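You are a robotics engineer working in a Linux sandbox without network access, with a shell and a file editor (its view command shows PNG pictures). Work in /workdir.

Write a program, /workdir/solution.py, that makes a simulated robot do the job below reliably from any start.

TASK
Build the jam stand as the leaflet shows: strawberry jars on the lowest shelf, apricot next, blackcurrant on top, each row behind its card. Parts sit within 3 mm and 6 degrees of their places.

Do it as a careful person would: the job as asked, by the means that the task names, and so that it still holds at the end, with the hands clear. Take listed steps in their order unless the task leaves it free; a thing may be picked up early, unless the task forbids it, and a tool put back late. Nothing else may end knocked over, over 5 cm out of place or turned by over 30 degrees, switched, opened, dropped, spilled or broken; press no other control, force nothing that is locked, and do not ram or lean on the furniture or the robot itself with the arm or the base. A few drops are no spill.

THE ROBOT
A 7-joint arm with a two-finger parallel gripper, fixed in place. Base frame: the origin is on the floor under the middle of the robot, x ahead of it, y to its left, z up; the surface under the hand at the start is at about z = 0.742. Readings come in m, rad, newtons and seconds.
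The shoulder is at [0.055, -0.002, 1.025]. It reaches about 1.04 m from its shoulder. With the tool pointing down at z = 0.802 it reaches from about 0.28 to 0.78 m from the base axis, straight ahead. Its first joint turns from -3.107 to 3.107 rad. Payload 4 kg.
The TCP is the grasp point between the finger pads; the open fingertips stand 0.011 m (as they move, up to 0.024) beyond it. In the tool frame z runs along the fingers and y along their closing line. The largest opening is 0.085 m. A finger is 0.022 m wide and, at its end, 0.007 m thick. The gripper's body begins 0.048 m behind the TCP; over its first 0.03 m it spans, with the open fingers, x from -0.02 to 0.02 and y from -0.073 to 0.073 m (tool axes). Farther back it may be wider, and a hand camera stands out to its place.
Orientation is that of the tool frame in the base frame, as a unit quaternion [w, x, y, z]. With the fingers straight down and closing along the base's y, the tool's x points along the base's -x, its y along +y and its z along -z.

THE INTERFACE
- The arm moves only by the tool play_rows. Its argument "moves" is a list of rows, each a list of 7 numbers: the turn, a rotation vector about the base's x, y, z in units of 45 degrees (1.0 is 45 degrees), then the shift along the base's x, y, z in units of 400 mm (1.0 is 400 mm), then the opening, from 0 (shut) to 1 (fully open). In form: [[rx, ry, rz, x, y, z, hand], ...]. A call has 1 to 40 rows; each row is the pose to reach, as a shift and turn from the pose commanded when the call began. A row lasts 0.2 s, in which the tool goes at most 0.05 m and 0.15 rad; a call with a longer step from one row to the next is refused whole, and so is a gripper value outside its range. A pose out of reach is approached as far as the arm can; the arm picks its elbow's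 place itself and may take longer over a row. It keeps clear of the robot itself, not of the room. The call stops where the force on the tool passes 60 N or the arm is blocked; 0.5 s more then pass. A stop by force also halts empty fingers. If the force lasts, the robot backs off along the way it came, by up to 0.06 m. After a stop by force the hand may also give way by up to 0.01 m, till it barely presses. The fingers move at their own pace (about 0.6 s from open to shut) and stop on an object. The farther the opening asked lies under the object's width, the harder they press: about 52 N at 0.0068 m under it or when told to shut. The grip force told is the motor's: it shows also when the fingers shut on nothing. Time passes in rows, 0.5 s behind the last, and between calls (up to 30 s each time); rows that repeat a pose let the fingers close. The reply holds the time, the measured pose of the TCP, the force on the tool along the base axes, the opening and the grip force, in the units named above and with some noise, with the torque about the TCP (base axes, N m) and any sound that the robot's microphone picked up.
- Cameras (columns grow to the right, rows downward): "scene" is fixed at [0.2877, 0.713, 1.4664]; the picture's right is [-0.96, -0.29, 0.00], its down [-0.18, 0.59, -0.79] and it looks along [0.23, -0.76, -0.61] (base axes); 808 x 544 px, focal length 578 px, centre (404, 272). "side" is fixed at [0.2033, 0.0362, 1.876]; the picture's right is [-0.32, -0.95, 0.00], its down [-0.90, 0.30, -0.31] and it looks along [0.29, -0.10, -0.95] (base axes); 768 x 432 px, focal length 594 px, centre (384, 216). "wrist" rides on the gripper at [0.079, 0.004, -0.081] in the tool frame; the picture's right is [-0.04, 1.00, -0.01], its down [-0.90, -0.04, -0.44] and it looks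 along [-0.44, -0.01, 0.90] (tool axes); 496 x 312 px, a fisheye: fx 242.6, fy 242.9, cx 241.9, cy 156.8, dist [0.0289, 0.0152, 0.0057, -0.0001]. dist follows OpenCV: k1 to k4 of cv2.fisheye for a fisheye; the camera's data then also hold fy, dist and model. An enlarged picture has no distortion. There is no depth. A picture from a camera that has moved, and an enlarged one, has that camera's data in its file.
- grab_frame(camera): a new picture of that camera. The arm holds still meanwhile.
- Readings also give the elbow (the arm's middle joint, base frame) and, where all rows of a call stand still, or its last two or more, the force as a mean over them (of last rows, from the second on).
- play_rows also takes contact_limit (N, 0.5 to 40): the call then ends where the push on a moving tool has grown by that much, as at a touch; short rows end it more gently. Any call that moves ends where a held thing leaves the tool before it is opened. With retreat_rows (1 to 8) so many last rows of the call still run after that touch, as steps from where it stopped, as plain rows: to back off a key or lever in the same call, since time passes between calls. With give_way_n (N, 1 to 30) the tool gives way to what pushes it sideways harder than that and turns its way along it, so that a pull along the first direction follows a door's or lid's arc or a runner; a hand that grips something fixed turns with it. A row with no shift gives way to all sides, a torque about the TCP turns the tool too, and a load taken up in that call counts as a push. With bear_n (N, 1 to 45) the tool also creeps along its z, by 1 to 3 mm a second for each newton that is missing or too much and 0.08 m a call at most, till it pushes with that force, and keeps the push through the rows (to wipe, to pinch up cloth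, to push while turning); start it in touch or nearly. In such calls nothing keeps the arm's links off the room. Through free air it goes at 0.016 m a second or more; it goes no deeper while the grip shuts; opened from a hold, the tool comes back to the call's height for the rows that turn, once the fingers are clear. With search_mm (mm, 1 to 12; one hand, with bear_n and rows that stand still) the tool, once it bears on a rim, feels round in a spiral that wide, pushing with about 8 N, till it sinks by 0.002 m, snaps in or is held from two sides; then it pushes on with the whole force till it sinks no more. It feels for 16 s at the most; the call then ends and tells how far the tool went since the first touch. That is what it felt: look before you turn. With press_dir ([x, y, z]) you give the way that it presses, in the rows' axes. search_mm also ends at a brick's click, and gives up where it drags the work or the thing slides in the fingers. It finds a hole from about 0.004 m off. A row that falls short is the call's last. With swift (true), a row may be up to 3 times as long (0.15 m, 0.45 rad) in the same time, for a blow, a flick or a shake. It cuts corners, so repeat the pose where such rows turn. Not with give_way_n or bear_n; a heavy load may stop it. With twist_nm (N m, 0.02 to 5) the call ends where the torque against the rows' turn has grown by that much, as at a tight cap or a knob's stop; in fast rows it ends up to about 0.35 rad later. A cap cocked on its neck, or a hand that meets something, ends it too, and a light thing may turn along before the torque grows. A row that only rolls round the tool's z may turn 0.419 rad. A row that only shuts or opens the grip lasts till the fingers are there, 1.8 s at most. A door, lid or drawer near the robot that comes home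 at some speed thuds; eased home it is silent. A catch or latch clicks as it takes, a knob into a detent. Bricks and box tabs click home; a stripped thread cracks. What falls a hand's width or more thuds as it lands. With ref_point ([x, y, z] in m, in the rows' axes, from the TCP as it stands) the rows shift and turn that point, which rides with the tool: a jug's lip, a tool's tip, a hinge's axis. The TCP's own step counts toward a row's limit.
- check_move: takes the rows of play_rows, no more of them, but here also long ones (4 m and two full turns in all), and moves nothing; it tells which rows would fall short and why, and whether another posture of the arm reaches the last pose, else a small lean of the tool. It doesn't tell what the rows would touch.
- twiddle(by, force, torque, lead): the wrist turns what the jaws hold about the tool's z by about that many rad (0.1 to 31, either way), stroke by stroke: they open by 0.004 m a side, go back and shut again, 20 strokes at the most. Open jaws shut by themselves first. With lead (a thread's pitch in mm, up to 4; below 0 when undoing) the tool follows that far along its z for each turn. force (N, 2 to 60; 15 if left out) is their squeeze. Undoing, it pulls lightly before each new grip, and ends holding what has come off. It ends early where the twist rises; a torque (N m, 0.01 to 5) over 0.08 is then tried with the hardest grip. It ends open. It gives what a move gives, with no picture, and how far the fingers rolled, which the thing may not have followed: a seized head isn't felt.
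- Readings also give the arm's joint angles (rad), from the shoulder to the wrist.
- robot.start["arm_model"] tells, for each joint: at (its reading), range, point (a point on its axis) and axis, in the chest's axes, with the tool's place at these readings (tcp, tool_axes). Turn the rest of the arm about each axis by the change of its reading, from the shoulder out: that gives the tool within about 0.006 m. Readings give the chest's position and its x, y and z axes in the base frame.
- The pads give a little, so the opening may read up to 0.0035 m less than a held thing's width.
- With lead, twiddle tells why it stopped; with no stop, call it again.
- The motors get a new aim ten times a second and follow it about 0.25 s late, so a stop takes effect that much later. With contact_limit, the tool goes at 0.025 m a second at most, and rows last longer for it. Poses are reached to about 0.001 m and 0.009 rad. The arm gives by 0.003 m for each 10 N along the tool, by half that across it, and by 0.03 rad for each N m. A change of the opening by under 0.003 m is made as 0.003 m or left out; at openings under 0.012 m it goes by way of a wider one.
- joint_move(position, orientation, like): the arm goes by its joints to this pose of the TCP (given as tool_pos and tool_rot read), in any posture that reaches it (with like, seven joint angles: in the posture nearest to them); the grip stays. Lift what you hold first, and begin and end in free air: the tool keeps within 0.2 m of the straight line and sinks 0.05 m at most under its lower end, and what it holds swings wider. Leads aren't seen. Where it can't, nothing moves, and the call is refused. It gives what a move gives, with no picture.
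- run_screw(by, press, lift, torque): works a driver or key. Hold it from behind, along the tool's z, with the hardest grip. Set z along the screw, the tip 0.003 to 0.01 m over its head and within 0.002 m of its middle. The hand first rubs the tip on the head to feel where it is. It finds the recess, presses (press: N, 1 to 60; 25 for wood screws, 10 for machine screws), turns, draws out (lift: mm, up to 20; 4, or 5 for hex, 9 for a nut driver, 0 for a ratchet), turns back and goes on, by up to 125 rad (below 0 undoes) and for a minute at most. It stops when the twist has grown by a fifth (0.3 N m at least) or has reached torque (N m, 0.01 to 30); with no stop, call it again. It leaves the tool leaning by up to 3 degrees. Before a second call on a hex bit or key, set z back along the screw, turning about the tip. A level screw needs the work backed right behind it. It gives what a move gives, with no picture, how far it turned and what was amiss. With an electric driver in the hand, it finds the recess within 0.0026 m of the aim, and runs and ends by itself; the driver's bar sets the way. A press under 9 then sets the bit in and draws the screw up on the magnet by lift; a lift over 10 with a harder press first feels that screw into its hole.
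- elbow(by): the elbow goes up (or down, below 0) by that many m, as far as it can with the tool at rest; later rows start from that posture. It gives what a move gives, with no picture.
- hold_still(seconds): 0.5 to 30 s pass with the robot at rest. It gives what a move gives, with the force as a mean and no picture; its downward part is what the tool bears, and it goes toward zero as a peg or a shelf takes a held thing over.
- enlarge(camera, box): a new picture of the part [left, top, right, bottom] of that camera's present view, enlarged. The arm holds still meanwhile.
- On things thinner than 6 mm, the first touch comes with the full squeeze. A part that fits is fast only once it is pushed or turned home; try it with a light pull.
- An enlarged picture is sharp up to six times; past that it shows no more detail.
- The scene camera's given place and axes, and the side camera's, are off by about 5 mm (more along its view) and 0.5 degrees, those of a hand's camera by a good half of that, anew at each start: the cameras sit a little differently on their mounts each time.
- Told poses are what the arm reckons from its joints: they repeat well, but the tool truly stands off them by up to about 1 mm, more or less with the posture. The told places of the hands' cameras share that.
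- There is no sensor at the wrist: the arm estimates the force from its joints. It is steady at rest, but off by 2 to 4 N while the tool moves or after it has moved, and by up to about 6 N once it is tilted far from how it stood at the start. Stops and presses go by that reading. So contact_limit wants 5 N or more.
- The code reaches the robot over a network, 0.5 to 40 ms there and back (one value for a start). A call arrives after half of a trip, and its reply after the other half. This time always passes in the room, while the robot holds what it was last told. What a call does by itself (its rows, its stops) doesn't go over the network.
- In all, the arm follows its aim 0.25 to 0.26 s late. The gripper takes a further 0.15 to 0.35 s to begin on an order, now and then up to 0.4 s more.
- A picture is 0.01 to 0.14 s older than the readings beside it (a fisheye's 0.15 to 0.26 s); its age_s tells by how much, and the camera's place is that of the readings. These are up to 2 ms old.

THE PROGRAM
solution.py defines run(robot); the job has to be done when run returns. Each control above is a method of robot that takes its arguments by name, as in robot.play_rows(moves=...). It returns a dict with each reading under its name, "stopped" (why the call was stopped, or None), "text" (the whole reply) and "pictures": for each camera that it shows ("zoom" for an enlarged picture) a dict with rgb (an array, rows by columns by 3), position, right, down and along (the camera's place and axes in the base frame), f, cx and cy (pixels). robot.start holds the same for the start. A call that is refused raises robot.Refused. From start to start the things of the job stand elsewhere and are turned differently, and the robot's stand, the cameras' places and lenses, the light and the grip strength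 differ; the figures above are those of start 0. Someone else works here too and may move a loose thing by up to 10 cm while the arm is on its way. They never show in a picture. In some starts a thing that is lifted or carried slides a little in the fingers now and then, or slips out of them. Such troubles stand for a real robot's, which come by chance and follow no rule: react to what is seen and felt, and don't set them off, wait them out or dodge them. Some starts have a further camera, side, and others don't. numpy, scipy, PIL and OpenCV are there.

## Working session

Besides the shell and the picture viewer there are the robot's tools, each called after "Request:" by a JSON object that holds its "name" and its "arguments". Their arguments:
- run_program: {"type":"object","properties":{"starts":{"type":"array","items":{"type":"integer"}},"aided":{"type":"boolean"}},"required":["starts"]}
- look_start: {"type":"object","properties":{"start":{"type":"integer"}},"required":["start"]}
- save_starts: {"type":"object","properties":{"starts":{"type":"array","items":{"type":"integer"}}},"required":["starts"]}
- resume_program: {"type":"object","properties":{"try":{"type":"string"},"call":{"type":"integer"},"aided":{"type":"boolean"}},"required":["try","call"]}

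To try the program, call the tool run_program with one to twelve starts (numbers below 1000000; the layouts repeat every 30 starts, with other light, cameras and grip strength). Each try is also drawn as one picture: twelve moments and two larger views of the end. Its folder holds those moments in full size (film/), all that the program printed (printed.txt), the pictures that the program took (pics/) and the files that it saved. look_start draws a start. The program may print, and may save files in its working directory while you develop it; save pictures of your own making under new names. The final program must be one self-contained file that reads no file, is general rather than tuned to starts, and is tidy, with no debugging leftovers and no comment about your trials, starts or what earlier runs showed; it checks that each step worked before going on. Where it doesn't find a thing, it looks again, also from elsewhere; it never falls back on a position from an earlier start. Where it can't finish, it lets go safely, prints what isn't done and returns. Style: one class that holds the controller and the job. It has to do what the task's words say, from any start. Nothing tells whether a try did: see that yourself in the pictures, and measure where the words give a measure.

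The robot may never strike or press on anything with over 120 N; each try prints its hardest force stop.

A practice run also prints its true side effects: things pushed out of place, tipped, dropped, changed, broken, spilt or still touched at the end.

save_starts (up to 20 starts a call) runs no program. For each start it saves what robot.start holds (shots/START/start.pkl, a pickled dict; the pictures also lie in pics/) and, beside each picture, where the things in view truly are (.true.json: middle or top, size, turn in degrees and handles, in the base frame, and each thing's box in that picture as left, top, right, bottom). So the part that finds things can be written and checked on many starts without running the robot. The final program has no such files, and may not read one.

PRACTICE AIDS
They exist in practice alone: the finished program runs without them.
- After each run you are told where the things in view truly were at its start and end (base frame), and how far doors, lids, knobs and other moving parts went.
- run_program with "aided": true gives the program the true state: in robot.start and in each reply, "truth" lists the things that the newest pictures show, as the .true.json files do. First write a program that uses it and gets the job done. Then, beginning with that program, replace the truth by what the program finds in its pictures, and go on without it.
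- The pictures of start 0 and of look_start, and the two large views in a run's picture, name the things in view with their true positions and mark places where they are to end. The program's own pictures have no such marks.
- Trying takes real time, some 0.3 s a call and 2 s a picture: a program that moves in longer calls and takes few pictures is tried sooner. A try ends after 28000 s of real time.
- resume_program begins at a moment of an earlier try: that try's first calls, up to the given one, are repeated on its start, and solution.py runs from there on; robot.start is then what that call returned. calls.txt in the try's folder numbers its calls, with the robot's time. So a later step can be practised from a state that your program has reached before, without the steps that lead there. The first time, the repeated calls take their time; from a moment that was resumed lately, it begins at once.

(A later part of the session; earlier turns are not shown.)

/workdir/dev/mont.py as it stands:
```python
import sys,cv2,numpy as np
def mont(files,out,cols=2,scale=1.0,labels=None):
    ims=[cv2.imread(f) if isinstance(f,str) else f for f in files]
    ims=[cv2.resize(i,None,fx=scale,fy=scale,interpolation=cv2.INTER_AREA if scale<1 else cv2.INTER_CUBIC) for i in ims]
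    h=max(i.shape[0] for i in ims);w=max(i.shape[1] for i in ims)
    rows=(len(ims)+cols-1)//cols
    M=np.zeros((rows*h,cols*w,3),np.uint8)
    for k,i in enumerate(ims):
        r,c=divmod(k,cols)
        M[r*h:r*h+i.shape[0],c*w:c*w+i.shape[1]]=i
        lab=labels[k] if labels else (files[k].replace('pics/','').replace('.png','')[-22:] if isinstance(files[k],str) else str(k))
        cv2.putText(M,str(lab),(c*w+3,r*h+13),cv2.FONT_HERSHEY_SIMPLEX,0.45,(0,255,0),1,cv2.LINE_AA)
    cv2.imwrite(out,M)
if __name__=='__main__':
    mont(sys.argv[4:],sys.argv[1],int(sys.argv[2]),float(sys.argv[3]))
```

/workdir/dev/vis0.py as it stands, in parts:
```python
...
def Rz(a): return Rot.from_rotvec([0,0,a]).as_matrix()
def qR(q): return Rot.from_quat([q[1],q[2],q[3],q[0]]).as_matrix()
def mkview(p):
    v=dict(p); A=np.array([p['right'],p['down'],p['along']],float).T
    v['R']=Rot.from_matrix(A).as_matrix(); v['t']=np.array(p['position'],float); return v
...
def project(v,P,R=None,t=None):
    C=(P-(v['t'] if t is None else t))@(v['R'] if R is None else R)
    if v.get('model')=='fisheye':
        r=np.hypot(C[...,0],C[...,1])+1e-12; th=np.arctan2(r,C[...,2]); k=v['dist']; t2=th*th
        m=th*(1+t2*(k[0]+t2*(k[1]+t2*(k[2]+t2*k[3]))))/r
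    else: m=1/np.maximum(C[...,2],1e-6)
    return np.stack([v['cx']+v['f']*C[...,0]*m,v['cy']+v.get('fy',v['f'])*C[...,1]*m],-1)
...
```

View /workdir/dev/a.png

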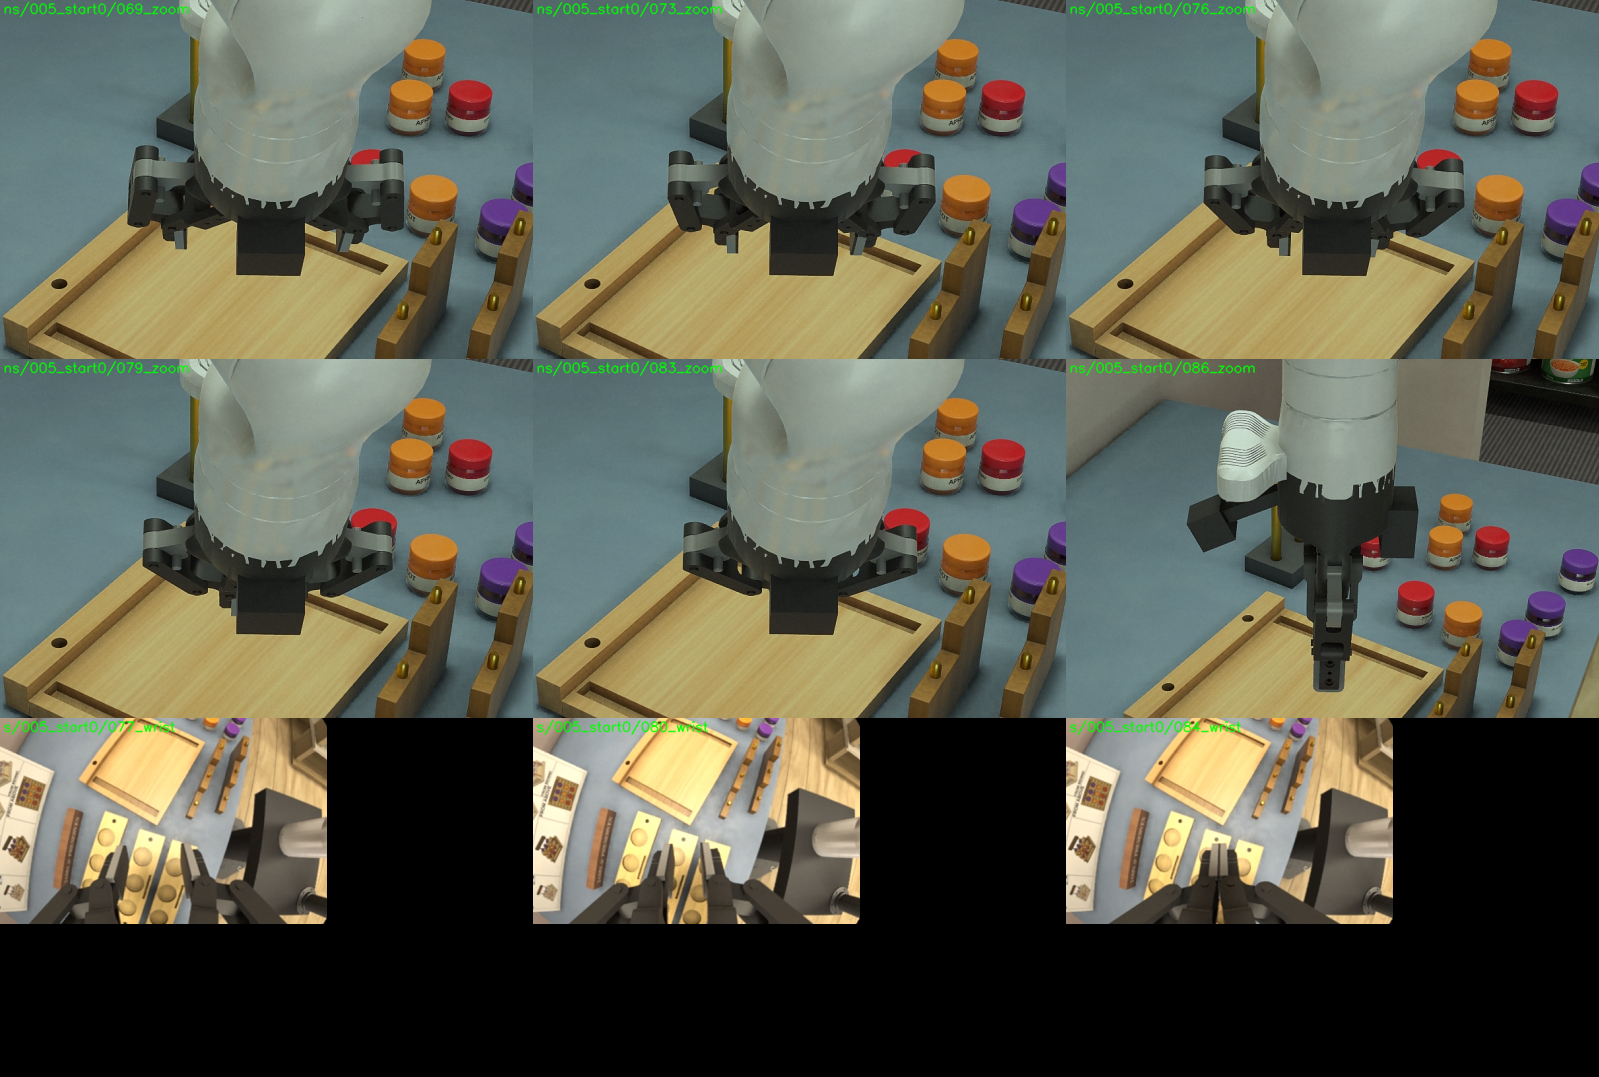

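View /workdir/dev/b.png

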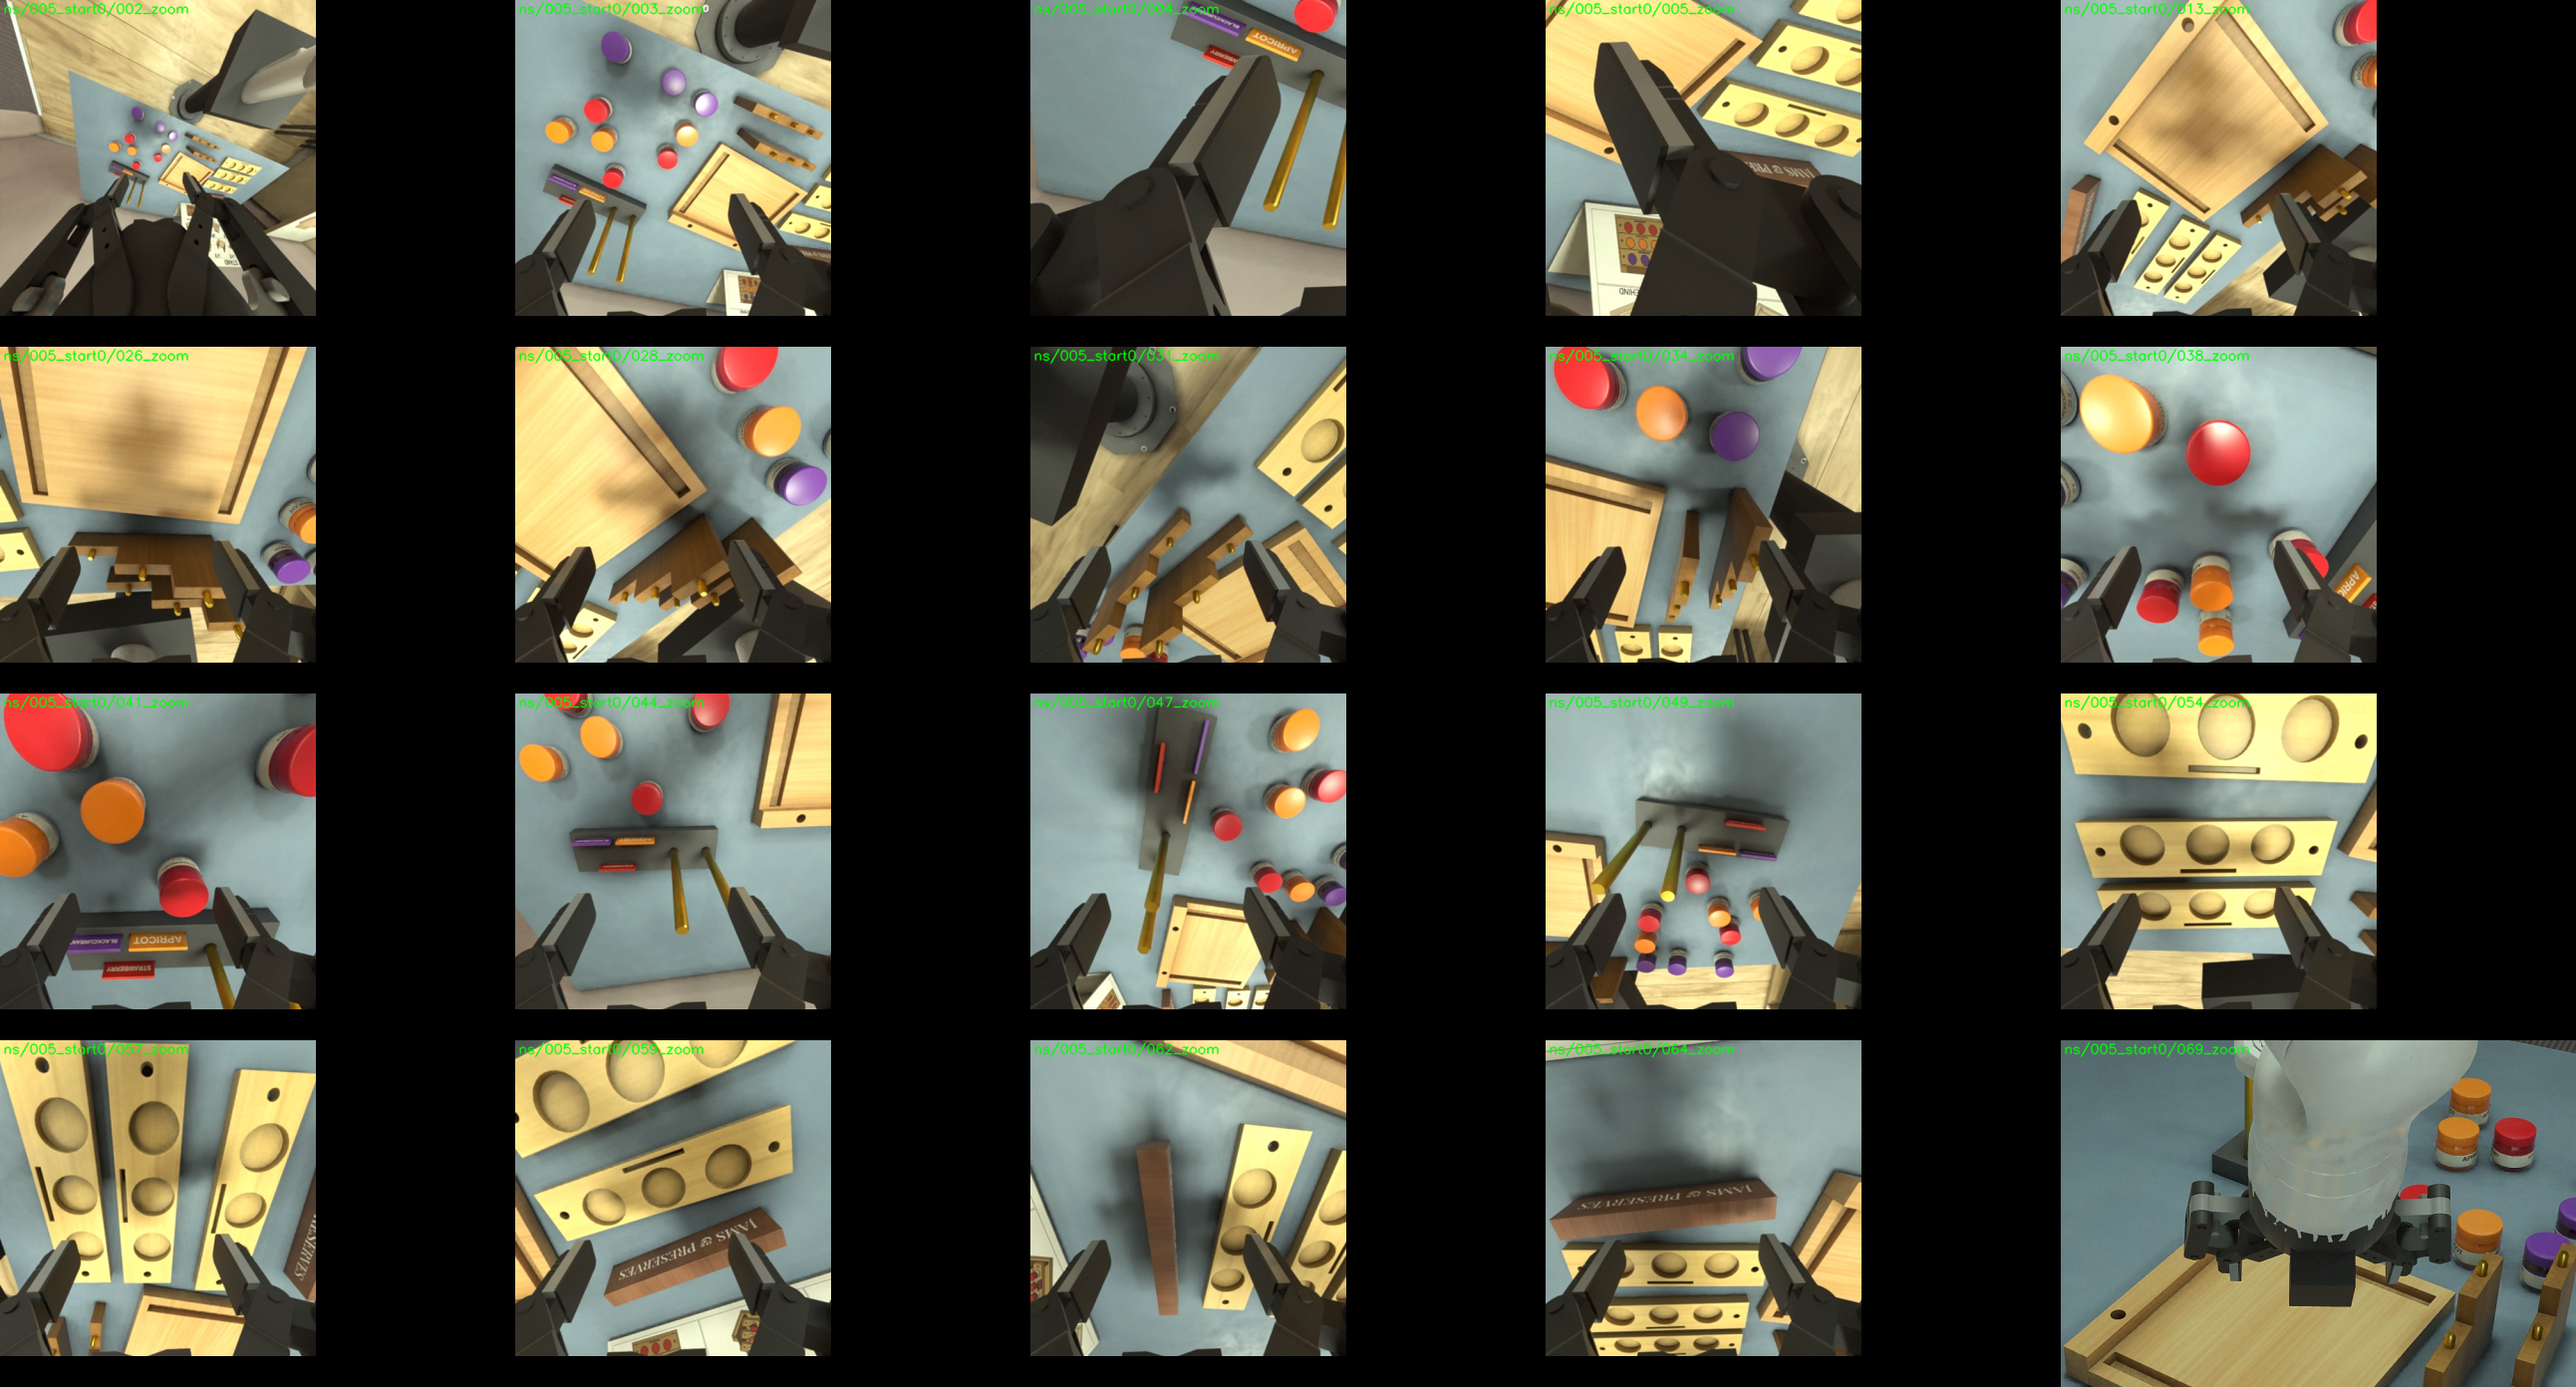

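```bash
cd /workdir/dev && cat > geofit.py <<'EOF'
from vis0 import *
from mont import mont
from scipy.ndimage import gaussian_filter1d
import scipy.sparse as sp, sys
def box(x0,x1,y0,y1,z0,z1,sg=1): return [0,sg,(x0+x1)/2,(y0+y1)/2,(z0+z1)/2,(x1-x0)/2,(y1-y0)/2,(z1-z0)/2]
def cyl(x,y,r,z0,z1,sg=1): return [1,sg,x,y,(z0+z1)/2,r,r,(z1-z0)/2]
SH=dict(
 base=[box(-125,125,-110,110,0,16),box(-125,125,86,110,16,32)]+[box(x-8,x+8,-98,83,6,16,-1) for x in(-104,104)]+[cyl(x,98,6.5,8,32,-1) for x in(-70,70)],
 side=[box(-7.5,7.5,-90+60*i,-30+60*i,0,26+30*i) for i in range(3)]+[cyl(0,-60+60*i,4,26+30*i,38.3+30*i) for i in range(3)],
 shelf=[box(-118,118,-29.25,29.25,0,14),box(-28.5,28.5,-25,-20,4,14,-1)]+[cyl(x,0,4.5,0,14,-1) for x in(-104,104)]+[cyl(x,6,20.7,8,14,-1) for x in(-62,0,62)],
 jar=[cyl(0,0,20,0,29),cyl(0,0,19.5,29,40)],
 card=[box(-28,28,-2,2,0,28)], post=[cyl(0,0,6,0,170)], header=[box(-100,100,-11.5,11.5,0,36)], rack=[box(-113,113,-34,34,0,20)])
SH={k:np.array(v,float) for k,v in SH.items()}
def inside(S,P):
    U=(P[:,None]-S[:,2:5])/S[:,5:8]
    r=np.where(S[:,0]>0,np.hypot(U[...,0],U[...,1]),np.abs(U[...,:2]).max(-1))
    return ((np.maximum(r,abs(U[...,2]))<1)*S[:,1]).sum(1)>0
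def samples(S,step=2.0):
    out=[];I=np.eye(3)
    for k,p in enumerate(S):
        h=p[5:8]
        if p[0]:
            n=max(16,int(2*np.pi*h[0]/step))
            for a in (np.arange(n)+.5)*2*np.pi/n:
                e=np.array([np.cos(a),np.sin(a),0])
                for z in(-1,1): out.append([k,0,*(e+z*I[2]),*np.cross(I[2],e),*e,*I[2]])
            if p[1]>0:
                for t in np.linspace(-1,1,int(2*h[2]/step)+3)[1:-2]: out.append([k,1,*(t*I[2]),*I[2],*I[0],*I[1]])
        else:
            for a in range(3):
                b,c=(a+1)%3,(a+2)%3
                for sb in(-1,1):
                    for sc in(-1,1):
                        for t in np.linspace(-1,1,int(2*h[a]/step)+2)[1:-1]: out.append([k,0,*(t*I[a]+sb*I[b]+sc*I[c]),*I[a],*I[b],*I[c]])
    o=np.array(out);k=o[:,0].astype(int);P=S[k,2:5]+S[k,5:8]*o[:,2:5]
    cnt=sum(inside(S,P+.6*(a*o[:,8:11]+b*o[:,11:14])).astype(int) for a in(-1,1) for b in(-1,1))
    o=o[(cnt%2==1)|(o[:,1]>0)]
    return o[:,0].astype(int),o[:,1],o[:,2:5],o[:,5:8]
def thick(S,P,C):
    D=C-P;L=np.linalg.norm(D,axis=1,keepdims=True)
    o=(P[:,None]-S[:,2:5])/S[:,5:8];d=(D/L)[:,None]/S[:,5:8]+1e-12
    a=(-1-o)/d;b=(1-o)/d;lo=np.minimum(a,b).max(-1);hi=np.maximum(a,b).min(-1)
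    A=(d[...,:2]**2).sum(-1);B=(o*d)[...,:2].sum(-1);q=np.sqrt(np.maximum(B*B-A*((o[...,:2]**2).sum(-1)-1),0))
    rd=S[:,0]>0
    lo=np.where(rd,np.maximum(lo,(-B-q)/A),lo);hi=np.where(rd,np.minimum(hi,(-B+q)/A),hi)
    return (np.maximum(np.minimum(hi,L)-np.maximum(lo,0),0)*S[:,1]).sum(1)
GRIP=np.array([box(-14,14,40,60,-30,14),box(-14,14,-60,-40,-30,14),box(-22,22,25,80,-90,-18),box(-22,22,-80,-25,-90,-18),box(-22,22,-80,80,-90,-44)],float)
SM={k:samples(v) for k,v in SH.items()}
def peaks(v,uv,n,rng):
    d=np.arange(-rng-3,rng+3.01,.5);t=np.stack([-n[:,1],n[:,0]],1)
    pr=0
    for w in(-1.5,-.5,.5,1.5):
        m=(uv[:,None]+w*t[:,None]+d[None,:,None]*n[:,None]).astype(np.float32)
        pr=pr+cv2.remap(v['f32'],m[...,0],m[...,1],cv2.INTER_CUBIC)/4
    g=np.linalg.norm(gaussian_filter1d(pr,1.2,axis=1,order=1),axis=2)*2
    c=g[:,1:-1];pk=(c>g[:,:-2])&(c>=g[:,2:])&(c>3.5)&(abs(d[1:-1])<=rng)
    sc=np.where(pk,np.sqrt(c)*np.exp(-.5*(d[1:-1]/(rng*.6))**2),0);j=sc.argmax(1);i=np.arange(len(j))
    a,b,c=g[i,j],g[i,j+1],g[i,j+2]
    return d[j+1]+.25*(a-c)/(a-2*b+c-1e-9),sc[i,j]>0,b
def run(V,O,s,z0,sched,free_from=4,viewsig=(0.0005,0.001)):
    he=np.zeros(6);pp=np.zeros(4);names=list(SH);dv=np.zeros((len(V),6))
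    S0={k:v.copy() for k,v in SH.items()}
    for v in V: v['f32']=v['rgb'].astype(np.float32)
    off={};n=12+6*len(V)+6*len(O)
    for k in names: off[k]=n;n+=6*len(SH[k])
    for it,rng in enumerate(sched):
        H=np.zeros((n,n));g=np.zeros(n);st=[];ims=[]
        for vi,v in enumerate(V):
            e=he*('tool' in v)+dv[vi]
            Rc=v['R']@Rot.from_rotvec(e[3:]).as_matrix();tc=v['t']+v['R']@e[:3]
            fi=2*(v.get('model')=='fisheye')
            im=cv2.resize(v['rgb'][:,:,::-1],None,fx=2,fy=2,interpolation=cv2.INTER_CUBIC)
            for oi,o in enumerate(O):
                S=SH[o['k']];k,sil,U,T=SM[o['k']];m=s/1000
                Pl=S[k,2:5]+S[k,5:8]*U;Cl=(tc-o['t'])@o['R']/m
                ii=np.where(sil>0)[0];w=(Cl-Pl[ii])*[1,1,0];dd=np.linalg.norm(w,axis=1,keepdims=True);w/=dd;ca=np.minimum(S[k[ii],5:6]/dd,1);sa=np.sqrt(1-ca**2);wp=np.cross([0,0,1],w)
                U2=U.copy();U2[ii]+=w*ca+wp*sa;U2=np.vstack([U2,U[ii]+w*ca-wp*sa]);k=np.r_[k,k[ii]];T=np.vstack([T,T[ii]]);sil=np.r_[sil,sil[ii]]
                Pl=S[k,2:5]+S[k,5:8]*U2;P=o['t']+Pl@o['R'].T*m
                uv=project(v,P,Rc,tc)+pp[fi:fi+2];h_,w_=v['rgb'].shape[:2]
                ok=(uv>6).all(1)&(uv<[w_-7,h_-7]).all(1)&((P-tc)@Rc[:,2]>.03)&(np.linalg.norm(P-tc,axis=1)/v['f']<.0013)
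                if o['k']=='jar': ok&=~((k==0)&(sil==0))
                if o['k']=='side': ok&=~((k>=3)&(sil==0))
                if o['k']=='post': ok&=sil>0
                for o2 in O:
                    if not ok.any():break
                    ok[ok]=thick(SH[o2['k']],(P[ok]-o2['t'])@o2['R']/m,(tc-o2['t'])@o2['R']/m)<.6
                if 'tool' in v and ok.any():
                    Rt,tt=v['tool'];ok[ok]=thick(GRIP,(P[ok]-tt)@Rt*1000,(tc-tt)@Rt*1000)<.1
                if ok.sum()<5: continue
                P,Pl,uv,k,U2,T=P[ok],Pl[ok],uv[ok],k[ok],U2[ok],T[ok]@o['R'].T
                Jp=np.stack([(project(v,P+1e-5*a,Rc,tc)+pp[fi:fi+2]-uv)/1e-5 for a in np.eye(3)],2)
                t=np.einsum('nij,nj->ni',Jp,T);tl=np.linalg.norm(t,axis=1);t/=tl[:,None];nn=np.stack([-t[:,1],t[:,0]],1)
                r,ok,stg=peaks(v,uv,nn,rng);a=np.einsum('ni,nij->nj',nn,Jp)
                ok&=tl>.3*np.linalg.norm(a,axis=1)
                w=ok/(1+(r/(rng*.2))**2)**2*np.minimum(stg/12,1)/1.0**2
                ac=a@Rc;Pc=(P-tc)@Rc;Jc=-np.c_[ac,np.cross(Pc,ac)]
                al=a@o['R']*m;Js=np.zeros((len(P),len(S),6));i=np.arange(len(P));Js[i,k,:3]=al;Js[i,k,3:]=al*U2
                J=np.c_[Jc*('tool' in v),nn*('tool' in v),(a*(P-o['t'])).sum(1)/s,Jc,a,np.cross(P-o['t'],a),Js.reshape(len(P),-1)]
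                ix=np.r_[0:6,6+fi:8+fi,10,12+6*vi:18+6*vi,12+6*(len(V)+oi):18+6*(len(V)+oi),off[o['k']]:off[o['k']]+6*len(S)]
                H[np.ix_(ix,ix)]+=J.T@(J*w[:,None]);g[ix]+=J.T@(w*r);st.append(r[ok])
                for q,rr,oo in zip(uv,r,ok): cv2.circle(im,(int((q[0]*2+.5)*8),int((q[1]*2+.5)*8)),6,(0,255,0) if oo and abs(rr)<.7 else (0,0,255),-1,cv2.LINE_AA,3)
            ims.append(im)
        def prior(ix,co,res,sig):
            co=np.array(co,float);H[np.ix_(ix,ix)]+=np.outer(co,co)/sig**2;g[ix]+=co*res/sig**2
        for j in range(6): prior([j],[1],-he[j],.004 if j<3 else .006)
        for j in range(4): prior([6+j],[1],-.5-pp[j],.001 if j<2 else 1)
        prior([10],[1],0,.01);prior([11],[1],0,.01)
        for vi,v in enumerate(V):
            for j in range(6): prior([12+6*vi+j],[1],-dv[vi,j],viewsig[j//3] if 'tool' in v else .01)
        for oi,o in enumerate(O):
            b=12+6*(len(V)+oi);tl=np.cross(o['R'][:,2],[0,0,1])
            for j in range(6): prior([b+j],[1],0,.005 if j<3 else .03)
            fr=o['k'] in('card','post') or o.get('free')
            for j in range(2): prior([b+3+j],[1],tl[j],.02 if fr else 1e-4)
            if not fr: prior([b+2,11],[1,-1],z0-o['t'][2],1e-5)
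        for kk in names:
            S=SH[kk]
            for pi,p in enumerate(S):
                b=off[kk]+6*pi
                for j in range(6):
                    fix=it<free_from or (pi==0 and j<2 and kk!='side') or (kk=='side' and (j==0 or (pi==1 and j==1))) or (kk=='base' and pi==0 and j==3) or (kk=='jar' and j<2) or (kk in('post','card') and j in(2,5))
                    prior([b+j],[1],S0[kk][pi,2+j]-p[2+j],1e-3 if fix else 3)
                if p[0]: prior([b+3,b+4],[1,-1],p[6]-p[5],1e-3)
                p0=S0[kk][pi]
                if abs(p0[4]-p0[7])<1e-6: prior([b+2,b+5],[1,-1],p[7]-p[4],1e-3)
                for qi in range(pi):
                    q0=S0[kk][qi];q=S[qi];c=off[kk]+6*qi
                    for ax in range(3):
                        for s1 in(-1,1):
                            for s2 in(-1,1):
                                if abs(p0[2+ax]+s1*p0[5+ax]-q0[2+ax]-s2*q0[5+ax])<1e-6:
                                    prior([b+ax,b+3+ax,c+ax,c+3+ax],[1,s1,-1,-s2],-(p[2+ax]+s1*p[5+ax]-q[2+ax]-s2*q[5+ax]),1e-3)
        dg=np.sqrt(np.diag(H));x=np.linalg.solve(H/dg/dg[:,None],g/dg)/dg
        he+=x[:6];pp+=x[6:10];s+=x[10];z0+=x[11];dv+=x[12:12+6*len(V)].reshape(-1,6)
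        for oi,o in enumerate(O):
            b=12+6*(len(V)+oi);o['t']=o['t']+x[b:b+3];o['R']=Rot.from_rotvec(x[b+3:b+6]).as_matrix()@o['R']
        for kk in names: SH[kk][:,2:]+=x[off[kk]:off[kk]+6*len(SH[kk])].reshape(-1,6)
        st=np.concatenate(st);print(it,rng,len(st),'med %.3f'%np.median(abs(st)),'s %.4f z0 %.4f'%(s,z0),(he[:3]*1000).round(2),np.degrees(he[3:]).round(3),pp.round(2))
    for kk in names:
        for p in SH[kk]: print(kk,'cyl' if p[0] else 'box',int(p[1]),'x %.2f+-%.2f y %.2f+-%.2f z %.2f..%.2f'%(p[2],p[5],p[3],p[6],p[4]-p[7],p[4]+p[7]))
    print('view dev rms',(dv[:,:3].std(0)*1000).round(2),np.degrees(dv[:,3:].std(0)).round(3))
    return ims,dv,he
def logviews(path,tags):
    V=[]
    for r in pickle.load(open(path,'rb')):
        if r['tag'] in tags:
            v=mkview(list(r['pictures'].values())[0]);v['tool']=(qR(r['prev']['tool_rot']),np.array(r['prev']['tool_pos']));v['tag']=r['tag'];v['q']=r['prev']['joint angles'];V.append(v)
    return V
KIND={'jam stand base':'base','stepped side':'side','sign post':'post','jar shelf':'shelf','flavour card':'card'}
if __name__=='__main__':
    V=logviews('../runs/004_start0/log.pkl',['base','basez','side','shelf','header','rackz'])+logviews('../runs/005_start0/log.pkl',['base','side','shelf','jar','rack'])
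    O=[dict(k=KIND.get(t['name'],'jar'),t=np.array([*t['centre'][:2],t['foot_top_z'][0]]),R=Rz(np.radians(t['yaw']))) for t in json.load(open('../shots/0/pics/000_side.true.json'))['things']]
    R=Rz(np.radians(-91));O.append(dict(k='header',t=np.array([.635,.125,.742])+R@[-.017,0,0],R=Rz(np.radians(-88.8))))
    R=Rz(np.radians(-108));O.append(dict(k='rack',t=np.array([.56,-.435,.742])+R@[.012,.0005,0],R=R))
    T0=[o['t'].copy() for o in O]
    ims,dv,he=run(V,O,1.017,.742,[9,7,5,4,4,4,3,3,3,2,2,2,2,2])
    for o,t in zip(O,T0): print(o['k'],o['t'].round(4),((o['t']-t)*1000).round(1),np.degrees(Rot.from_matrix(o['R']).as_euler('ZYX')).round(2), 'in rack',((o['t']-O[-1]['t'])@O[-1]['R']/1.017*1000).round(1) if o['k'] in('card','post') else '')
    for v,d in zip(V,dv): print(v['tag'],v.get('model','')[:1],(v['R']@d[:3]*1000).round(2),np.degrees(v['R']@d[3:]).round(3))
    pickle.dump(ims,open('ims.pkl','wb'))
EOF
time python3 geofit.py
```

```text
0 9 65957 med 1.930 s 1.0169 z0 0.7422 [0.55 0.19 0.91] [0.076 0.019 0.009] [-0.5  -0.5  -0.63 -0.83]
1 7 65852 med 1.045 s 1.0167 z0 0.7425 [0.95 0.41 1.15] [ 0.067  0.042 -0.001] [-0.5  -0.5  -0.8  -0.95]
2 5 65523 med 0.606 s 1.0163 z0 0.7427 [1.1  0.6  1.16] [ 0.063  0.06  -0.005] [-0.5  -0.5  -0.75 -0.89]
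3 4 65042 med 0.476 s 1.0158 z0 0.7429 [1.15 0.77 1.15] [ 0.065  0.078 -0.   ] [-0.5  -0.5  -0.68 -0.82]
4 4 64993 med 0.425 s 1.0160 z0 0.7430 [1.02 0.67 1.42] [0.017 0.133 0.036] [-0.5  -0.5  -0.57 -0.72]
5 4 65285 med 0.229 s 1.0165 z0 0.7431 [0.98 0.67 1.39] [-0.015  0.15   0.056] [-0.5  -0.5  -0.58 -0.6 ]
6 3 64547 med 0.161 s 1.0167 z0 0.7432 [0.98 0.74 1.29] [-0.017  0.155  0.064] [-0.5  -0.5  -0.58 -0.57]
7 3 64488 med 0.151 s 1.0167 z0 0.7433 [0.98 0.82 1.2 ] [-0.015  0.156  0.067] [-0.5  -0.5  -0.59 -0.54]
8 3 64465 med 0.146 s 1.0167 z0 0.7434 [0.99 0.88 1.13] [-0.013  0.155  0.069] [-0.5  -0.5  -0.6  -0.53]
9 2 63247 med 0.142 s 1.0167 z0 0.7435 [0.99 0.92 1.08] [-0.007  0.157  0.071] [-0.5  -0.5  -0.59 -0.56]
10 2 63242 med 0.140 s 1.0168 z0 0.7435 [0.99 0.95 1.04] [-0.004  0.157  0.072] [-0.5  -0.5  -0.58 -0.57]
11 2 63254 med 0.139 s 1.0168 z0 0.7436 [1.   0.98 1.  ] [-0.002  0.158  0.073] [-0.5  -0.5  -0.58 -0.58]
12 2 63233 med 0.138 s 1.0167 z0 0.7436 [1.   1.   0.97] [-0.001  0.159  0.073] [-0.5  -0.5  -0.58 -0.58]
13 2 63233 med 0.138 s 1.0167 z0 0.7437 [1.   1.03 0.94] [0.    0.159 0.072] [-0.5  -0.5  -0.58 -0.59]
base box 1 x 0.00+-125.00 y 0.00+-110.10 z -0.00..17.17
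base box 1 x 0.00+-125.00 y 98.02+-12.08 z 17.17..31.25
base box -1 x -102.93+-7.98 y -8.07+-90.65 z 7.55..17.17
base box -1 x 102.94+-7.96 y -8.07+-90.65 z 7.55..17.17
base cyl -1 x -70.00+-5.97 y 97.95+-5.97 z 7.76..31.25
base cyl -1 x 69.92+-5.97 y 97.95+-5.97 z 7.76..31.25
side box 1 x -0.00+-7.28 y -59.93+-29.95 z -0.00..28.95
side box 1 x 0.00+-7.28 y 0.00+-29.98 z -0.00..57.05
side box 1 x 0.00+-7.28 y 59.68+-29.70 z -0.00..85.16
side cyl 1 x -0.00+-3.93 y -60.27+-3.93 z 28.95..38.30
side cyl 1 x -0.00+-3.93 y -0.30+-3.93 z 57.05..68.30
side cyl 1 x -0.00+-3.93 y 59.80+-3.93 z 85.16..98.30
shelf box 1 x 0.00+-117.99 y 0.00+-29.25 z 0.00..13.11
shelf box -1 x -0.10+-28.49 y -22.52+-2.25 z 3.02..13.11
shelf cyl -1 x -103.15+-4.38 y 0.03+-4.38 z 0.00..13.11
shelf cyl -1 x 102.90+-4.38 y 0.03+-4.38 z 0.00..13.11
shelf cyl -1 x -62.05+-20.84 y 5.54+-20.84 z 4.38..13.11
shelf cyl -1 x -0.11+-20.84 y 5.54+-20.84 z 4.38..13.11
shelf cyl -1 x 61.87+-20.84 y 5.54+-20.84 z 4.38..13.11
jar cyl 1 x 0.00+-20.01 y -0.00+-20.01 z 0.00..29.00
jar cyl 1 x -0.00+-19.79 y 0.00+-19.79 z 29.00..38.90
card box 1 x -0.00+-27.90 y -0.00+-2.06 z 0.00..28.00
post cyl 1 x -0.00+-5.83 y -0.00+-5.83 z 0.00..170.00
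header box 1 x 0.00+-99.64 y 0.00+-11.26 z 0.00..36.61
rack box 1 x -0.00+-112.16 y -0.00+-33.98 z 0.00..21.18
view dev rms [0.3  0.35 0.43] [0.027 0.03  0.038]
base [ 0.5056 -0.1141  0.7437] [-0.4 -0.1  1.7] [-107.36   -0.     -0.  ] in rack 
side [ 0.2881 -0.1112  0.7437] [ 0.1 -0.2  1.7] [171.13  -0.     0.  ] in rack 
post [ 0.5875 -0.3523  0.747 ] [ 0.5 -0.3 -0. ] [-2.9e+01 -1.0e-02 -5.0e-02] in rack [-95.3   0.    3.3]
side [ 0.3511 -0.082   0.7437] [0.1 0.  1.7] [167.64   0.     0.  ] in rack 
post [ 0.5716 -0.4007  0.747 ] [ 0.6 -0.7 -0. ] [-9.701e+01 -9.000e-02  6.000e-02] in rack [-45.2   0.2   3.3]
shelf [0.3767 0.1852 0.7437] [-0.3  0.2  1.7] [-94.33  -0.    -0.  ] in rack 
card [ 0.5643 -0.4938  0.7541] [ 0.3 -0.8  1.1] [-108.33   -0.14    0.22] in rack [43.9 22.2 10.2]
jar [ 0.3434 -0.4488  0.7437] [-0.6  0.2  1.7] [-80.  -0.   0.] in rack 
jar [ 0.4803 -0.4087  0.7437] [ 0.3 -0.7  1.7] [-101.    0.    0.] in rack 
jar [ 0.4108 -0.3049  0.7437] [-0.2  0.1  1.7] [79. -0. -0.] in rack 
shelf [0.4522 0.1779 0.7437] [ 0.2 -0.1  1.7] [-94.36  -0.    -0.  ] in rack 
card [ 0.5323 -0.4488  0.754 ] [ 0.3 -0.8  1. ] [-1.0836e+02 -7.0000e-02  6.7000e-01] in rack [ 11.8 -21.7  10.1]
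jar [ 0.3541 -0.2797  0.7437] [0.1 0.3 1.7] [-76.  -0.  -0.] in rack 
jar [ 0.3974 -0.4341  0.7437] [-0.6 -0.1  1.7] [-108.   -0.    0.] in rack 
jar [ 0.397  -0.516   0.7437] [-0.  -0.   1.7] [-83.  -0.   0.] in rack 
shelf [0.5466 0.1558 0.7437] [-0.4 -0.2  1.7] [-96.18  -0.    -0.  ] in rack 
header [0.6349 0.1406 0.7437] [-0.4 -1.4  1.7] [-88.71  -0.     0.  ] in rack 
rack [ 0.557  -0.4443  0.7437] [0.2 2.3 1.7] [-108.34    0.      0.  ] in rack 
base f [ 0.4   0.38 -0.08] [ 0.027 -0.025  0.02 ]
base f [-0.07  0.03 -0.16] [-0.006 -0.002  0.006]
base f [-0.1   0.01 -0.05] [-0.002  0.011  0.028]
base f [ 0.35 -0.03  0.32] [-0.002 -0.013 -0.002]
basez  [ 0.18 -0.15 -0.22] [ 0.011 -0.01   0.054]
side f [ 0.12 -0.26  0.11] [-0.016 -0.039 -0.009]
side f [0.29 0.16 0.08] [ 0.03   0.005 -0.011]
side f [-0.21  0.19 -0.23] [ 0.011  0.042 -0.018]
side f [0.15 0.31 0.17] [ 0.041 -0.045 -0.036]
shelf f [ 0.19  0.85 -0.08] [ 0.033  0.021 -0.037]
shelf f [ 0.14  0.1  -0.07] [ 0.05  -0.03   0.062]
shelf f [ 0.1  -0.27 -0.14] [0.048 0.006 0.051]
shelf f [ 0.25  0.04 -0.24] [ 0.021 -0.003  0.005]
header f [-1.88 -0.16  0.63] [-0.021  0.104 -0.025]
header f [ 0.2  -0.31  0.49] [0.028 0.003 0.114]
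header f [0.01 0.09 0.09] [-0.004  0.003 -0.072]
header f [ 0.52  0.42 -0.09] [-0.008 -0.046 -0.061]
rackz  [-0.22 -0.39 -0.1 ] [ 0.055  0.037 -0.042]
rackz  [-0.21 -0.29  0.  ] [ 0.01  -0.032  0.019]
rackz  [ 0.22 -0.36  0.46] [-0.02  -0.011 -0.007]
rackz  [-0.03 -0.4  -0.54] [-0.018  0.002 -0.009]
base  [ 0.3   0.38 -0.09] [0.025 0.024 0.005]
base f [ 0.27  0.38 -0.05] [ 0.019  0.004 -0.012]
base  [-0.26  0.17 -0.18] [ 0.019 -0.011 -0.022]
base f [-0.19  0.17  0.03] [ 0.012 -0.013  0.016]
base  [ 0.31 -0.04  0.02] [ 0.015 -0.005  0.058]
base f [ 0.22 -0.06  0.17] [ 0.001 -0.016  0.031]
base  [ 0.09 -0.35 -0.23] [0.039 0.011 0.035]
base f [ 0.21 -0.16  0.03] [0.014 0.016 0.017]
base  [ 0.15 -0.3  -0.11] [ 0.034  0.013 -0.043]
side  [-0.01 -0.1  -0.22] [ 0.03   0.017 -0.068]
side  [-0.25 -0.17 -0.09] [ 0.046  0.047 -0.029]
side  [-0.2   0.02 -0.14] [-0.011 -0.013  0.036]
side  [ 0.1  -0.01  0.18] [ 0.01  -0.008 -0.044]
jar  [-0.01  0.68  0.17] [0.02  0.009 0.004]
jar  [-0.3   0.21  0.02] [ 0.012 -0.014 -0.036]
rack  [ 0.23  0.02 -0.11] [-0.014 -0.009 -0.017]
rack  [ 0.03  0.16 -0.12] [0.029 0.041 0.01 ]
rack  [0.16 0.02 0.19] [-0.033 -0.006  0.067]
shelf  [ 0.09  0.45 -0.74] [-0.006  0.031 -0.017]
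shelf  [ 0.01 -0.09 -0.21] [ 0.03  -0.007  0.048]
shelf  [-1.94 -0.24  1.01] [-0.02  0.04 -0.03]
shelf  [ 0.3  -0.73  0.53] [-0.021 -0.036 -0.066]
shelf  [ 0.3  -0.36 -0.42] [-0.012  0.013  0.027]
real	0m38.592s
user	1m11.700s
sys	0m0.846s
```

```bash
cd /workdir/dev && sed -i "s|for v in V: v\['f32'\]=v\['rgb'\].astype(np.float32)|for v in V: v['f32']=(255*(v['rgb']/255.)**GAM).astype(np.float32)|; s|^def box(x0|import os; GAM=float(os.environ.get('GAM',1))\ndef box(x0|" geofit.py && python3 - <<'EOF'
s=open('geofit.py').read()
s=s.replace("    g=np.linalg.norm(gaussian_filter1d(pr,1.2,axis=1,order=1),axis=2)*2\n","    g=np.linalg.norm(gaussian_filter1d(pr,1.2,axis=1,order=1)/(GAM*(np.maximum(pr.mean((1,2),keepdims=True),2)/255)**(1-1/GAM)),axis=2)*2\n")
s=s.replace("box(-125,125,-110,110,0,16),box(-125,125,86,110,16,32)]+[box(x-8,x+8,-98,83,6,16,-1) for x in(-104,104)]","box(-125,125,-110,110,0,18),box(-125,125,86,110,18,32)]+[box(x-8.1,x+8.1,-98.7,82.7,8,18,-1) for x in(-103,103)]")
s=s.replace("0,26+30*i) for","0,30+28*i) for").replace("26+30*i,38.3+30*i","30+28*i,42.3+28*i").replace("for x in(-104,104)]+[cyl(x,6,20.7,8,14,-1)","for x in(-103,103)]+[cyl(x,5.5,21,5,14,-1)").replace("11.5,0,36","11.5,0,37.5").replace("34,0,20","34,0,22").replace("R@[-.017,0,0]","R@[-.0156,0,0]").replace("R@[.012,.0005,0]","R@[.0098,.0005,0]")
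s=s.replace("    for v,d in zip(V,dv): print(","    for i,(v,d) in enumerate(zip(V,dv)):\n      if np.linalg.norm(d[:3])>.0008: print(i,")
s=s.replace("    for o,t in zip(O,T0): print(","    for o,t in list(zip(O,T0))[:3]: print(")
open('geofit.py','w').write(s)
EOF
GAM=2.2 python3 geofit.py | tail -n +13; python3 -c "
import pickle;from mont import mont
I=pickle.load(open('ims.pkl','rb'));mont([I[41],I[31]],'a.png',2,0.8)"
```

```text
12 2 63892 med 0.120 s 1.0152 z0 0.7434 [1.01 1.19 0.89] [0.004 0.171 0.048] [-0.5  -0.5  -0.58 -0.62]
13 2 63865 med 0.119 s 1.0152 z0 0.7435 [1.01 1.21 0.87] [0.004 0.172 0.047] [-0.5  -0.5  -0.57 -0.62]
base box 1 x 0.00+-125.00 y 0.00+-110.03 z 0.00..17.71
base box 1 x 0.00+-125.00 y 98.05+-11.98 z 17.71..31.92
base box -1 x -103.11+-8.11 y -8.10+-90.90 z 7.51..17.71
base box -1 x 103.07+-8.08 y -8.10+-90.90 z 7.51..17.71
base cyl -1 x -70.06+-6.29 y 97.96+-6.29 z 7.51..31.92
base cyl -1 x 70.03+-6.29 y 97.96+-6.29 z 7.51..31.92
side box 1 x 0.00+-7.24 y -60.06+-30.04 z -0.00..29.70
side box 1 x 0.00+-7.24 y 0.00+-30.02 z -0.00..57.68
side box 1 x 0.00+-7.24 y 59.94+-29.91 z -0.00..85.80
side cyl 1 x -0.00+-4.08 y -60.21+-4.08 z 29.70..42.30
side cyl 1 x -0.00+-4.08 y -0.21+-4.08 z 57.68..70.30
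side cyl 1 x -0.00+-4.08 y 59.93+-4.08 z 85.80..98.30
shelf box 1 x 0.00+-118.04 y -0.00+-29.10 z -0.00..13.70
shelf box -1 x -0.14+-28.76 y -22.54+-2.59 z 2.93..13.70
shelf cyl -1 x -103.22+-4.68 y 0.01+-4.68 z -0.00..13.70
shelf cyl -1 x 103.05+-4.68 y 0.01+-4.68 z -0.00..13.70
shelf cyl -1 x -62.17+-20.99 y 5.51+-20.99 z 4.29..13.70
shelf cyl -1 x -0.13+-20.99 y 5.51+-20.99 z 4.29..13.70
shelf cyl -1 x 61.94+-20.99 y 5.51+-20.99 z 4.29..13.70
jar cyl 1 x 0.00+-20.08 y 0.00+-20.08 z 0.00..29.00
jar cyl 1 x -0.00+-19.70 y -0.00+-19.70 z 29.00..39.62
card box 1 x -0.00+-27.82 y -0.00+-1.88 z 0.00..28.00
post cyl 1 x -0.00+-5.97 y -0.00+-5.97 z 0.00..170.00
header box 1 x -0.00+-99.54 y -0.00+-10.87 z -0.00..41.79
rack box 1 x -0.00+-112.30 y -0.00+-34.01 z 0.00..21.87
view dev rms [0.25 0.24 0.4 ] [0.024 0.026 0.042]
base [ 0.5055 -0.1141  0.7435] [-0.5 -0.1  1.5] [-107.34   -0.     -0.  ] in rack 
side [ 0.2881 -0.1111  0.7435] [ 0.1 -0.1  1.5] [171.14   0.     0.  ] in rack 
post [ 0.5875 -0.3523  0.747 ] [ 0.5 -0.3 -0. ] [-29.    -0.06  -0.07] in rack [-95.2   0.1   3.5]
41 shelf  [-1.94 -0.38  1.6 ] [-0.056  0.056 -0.004]
```

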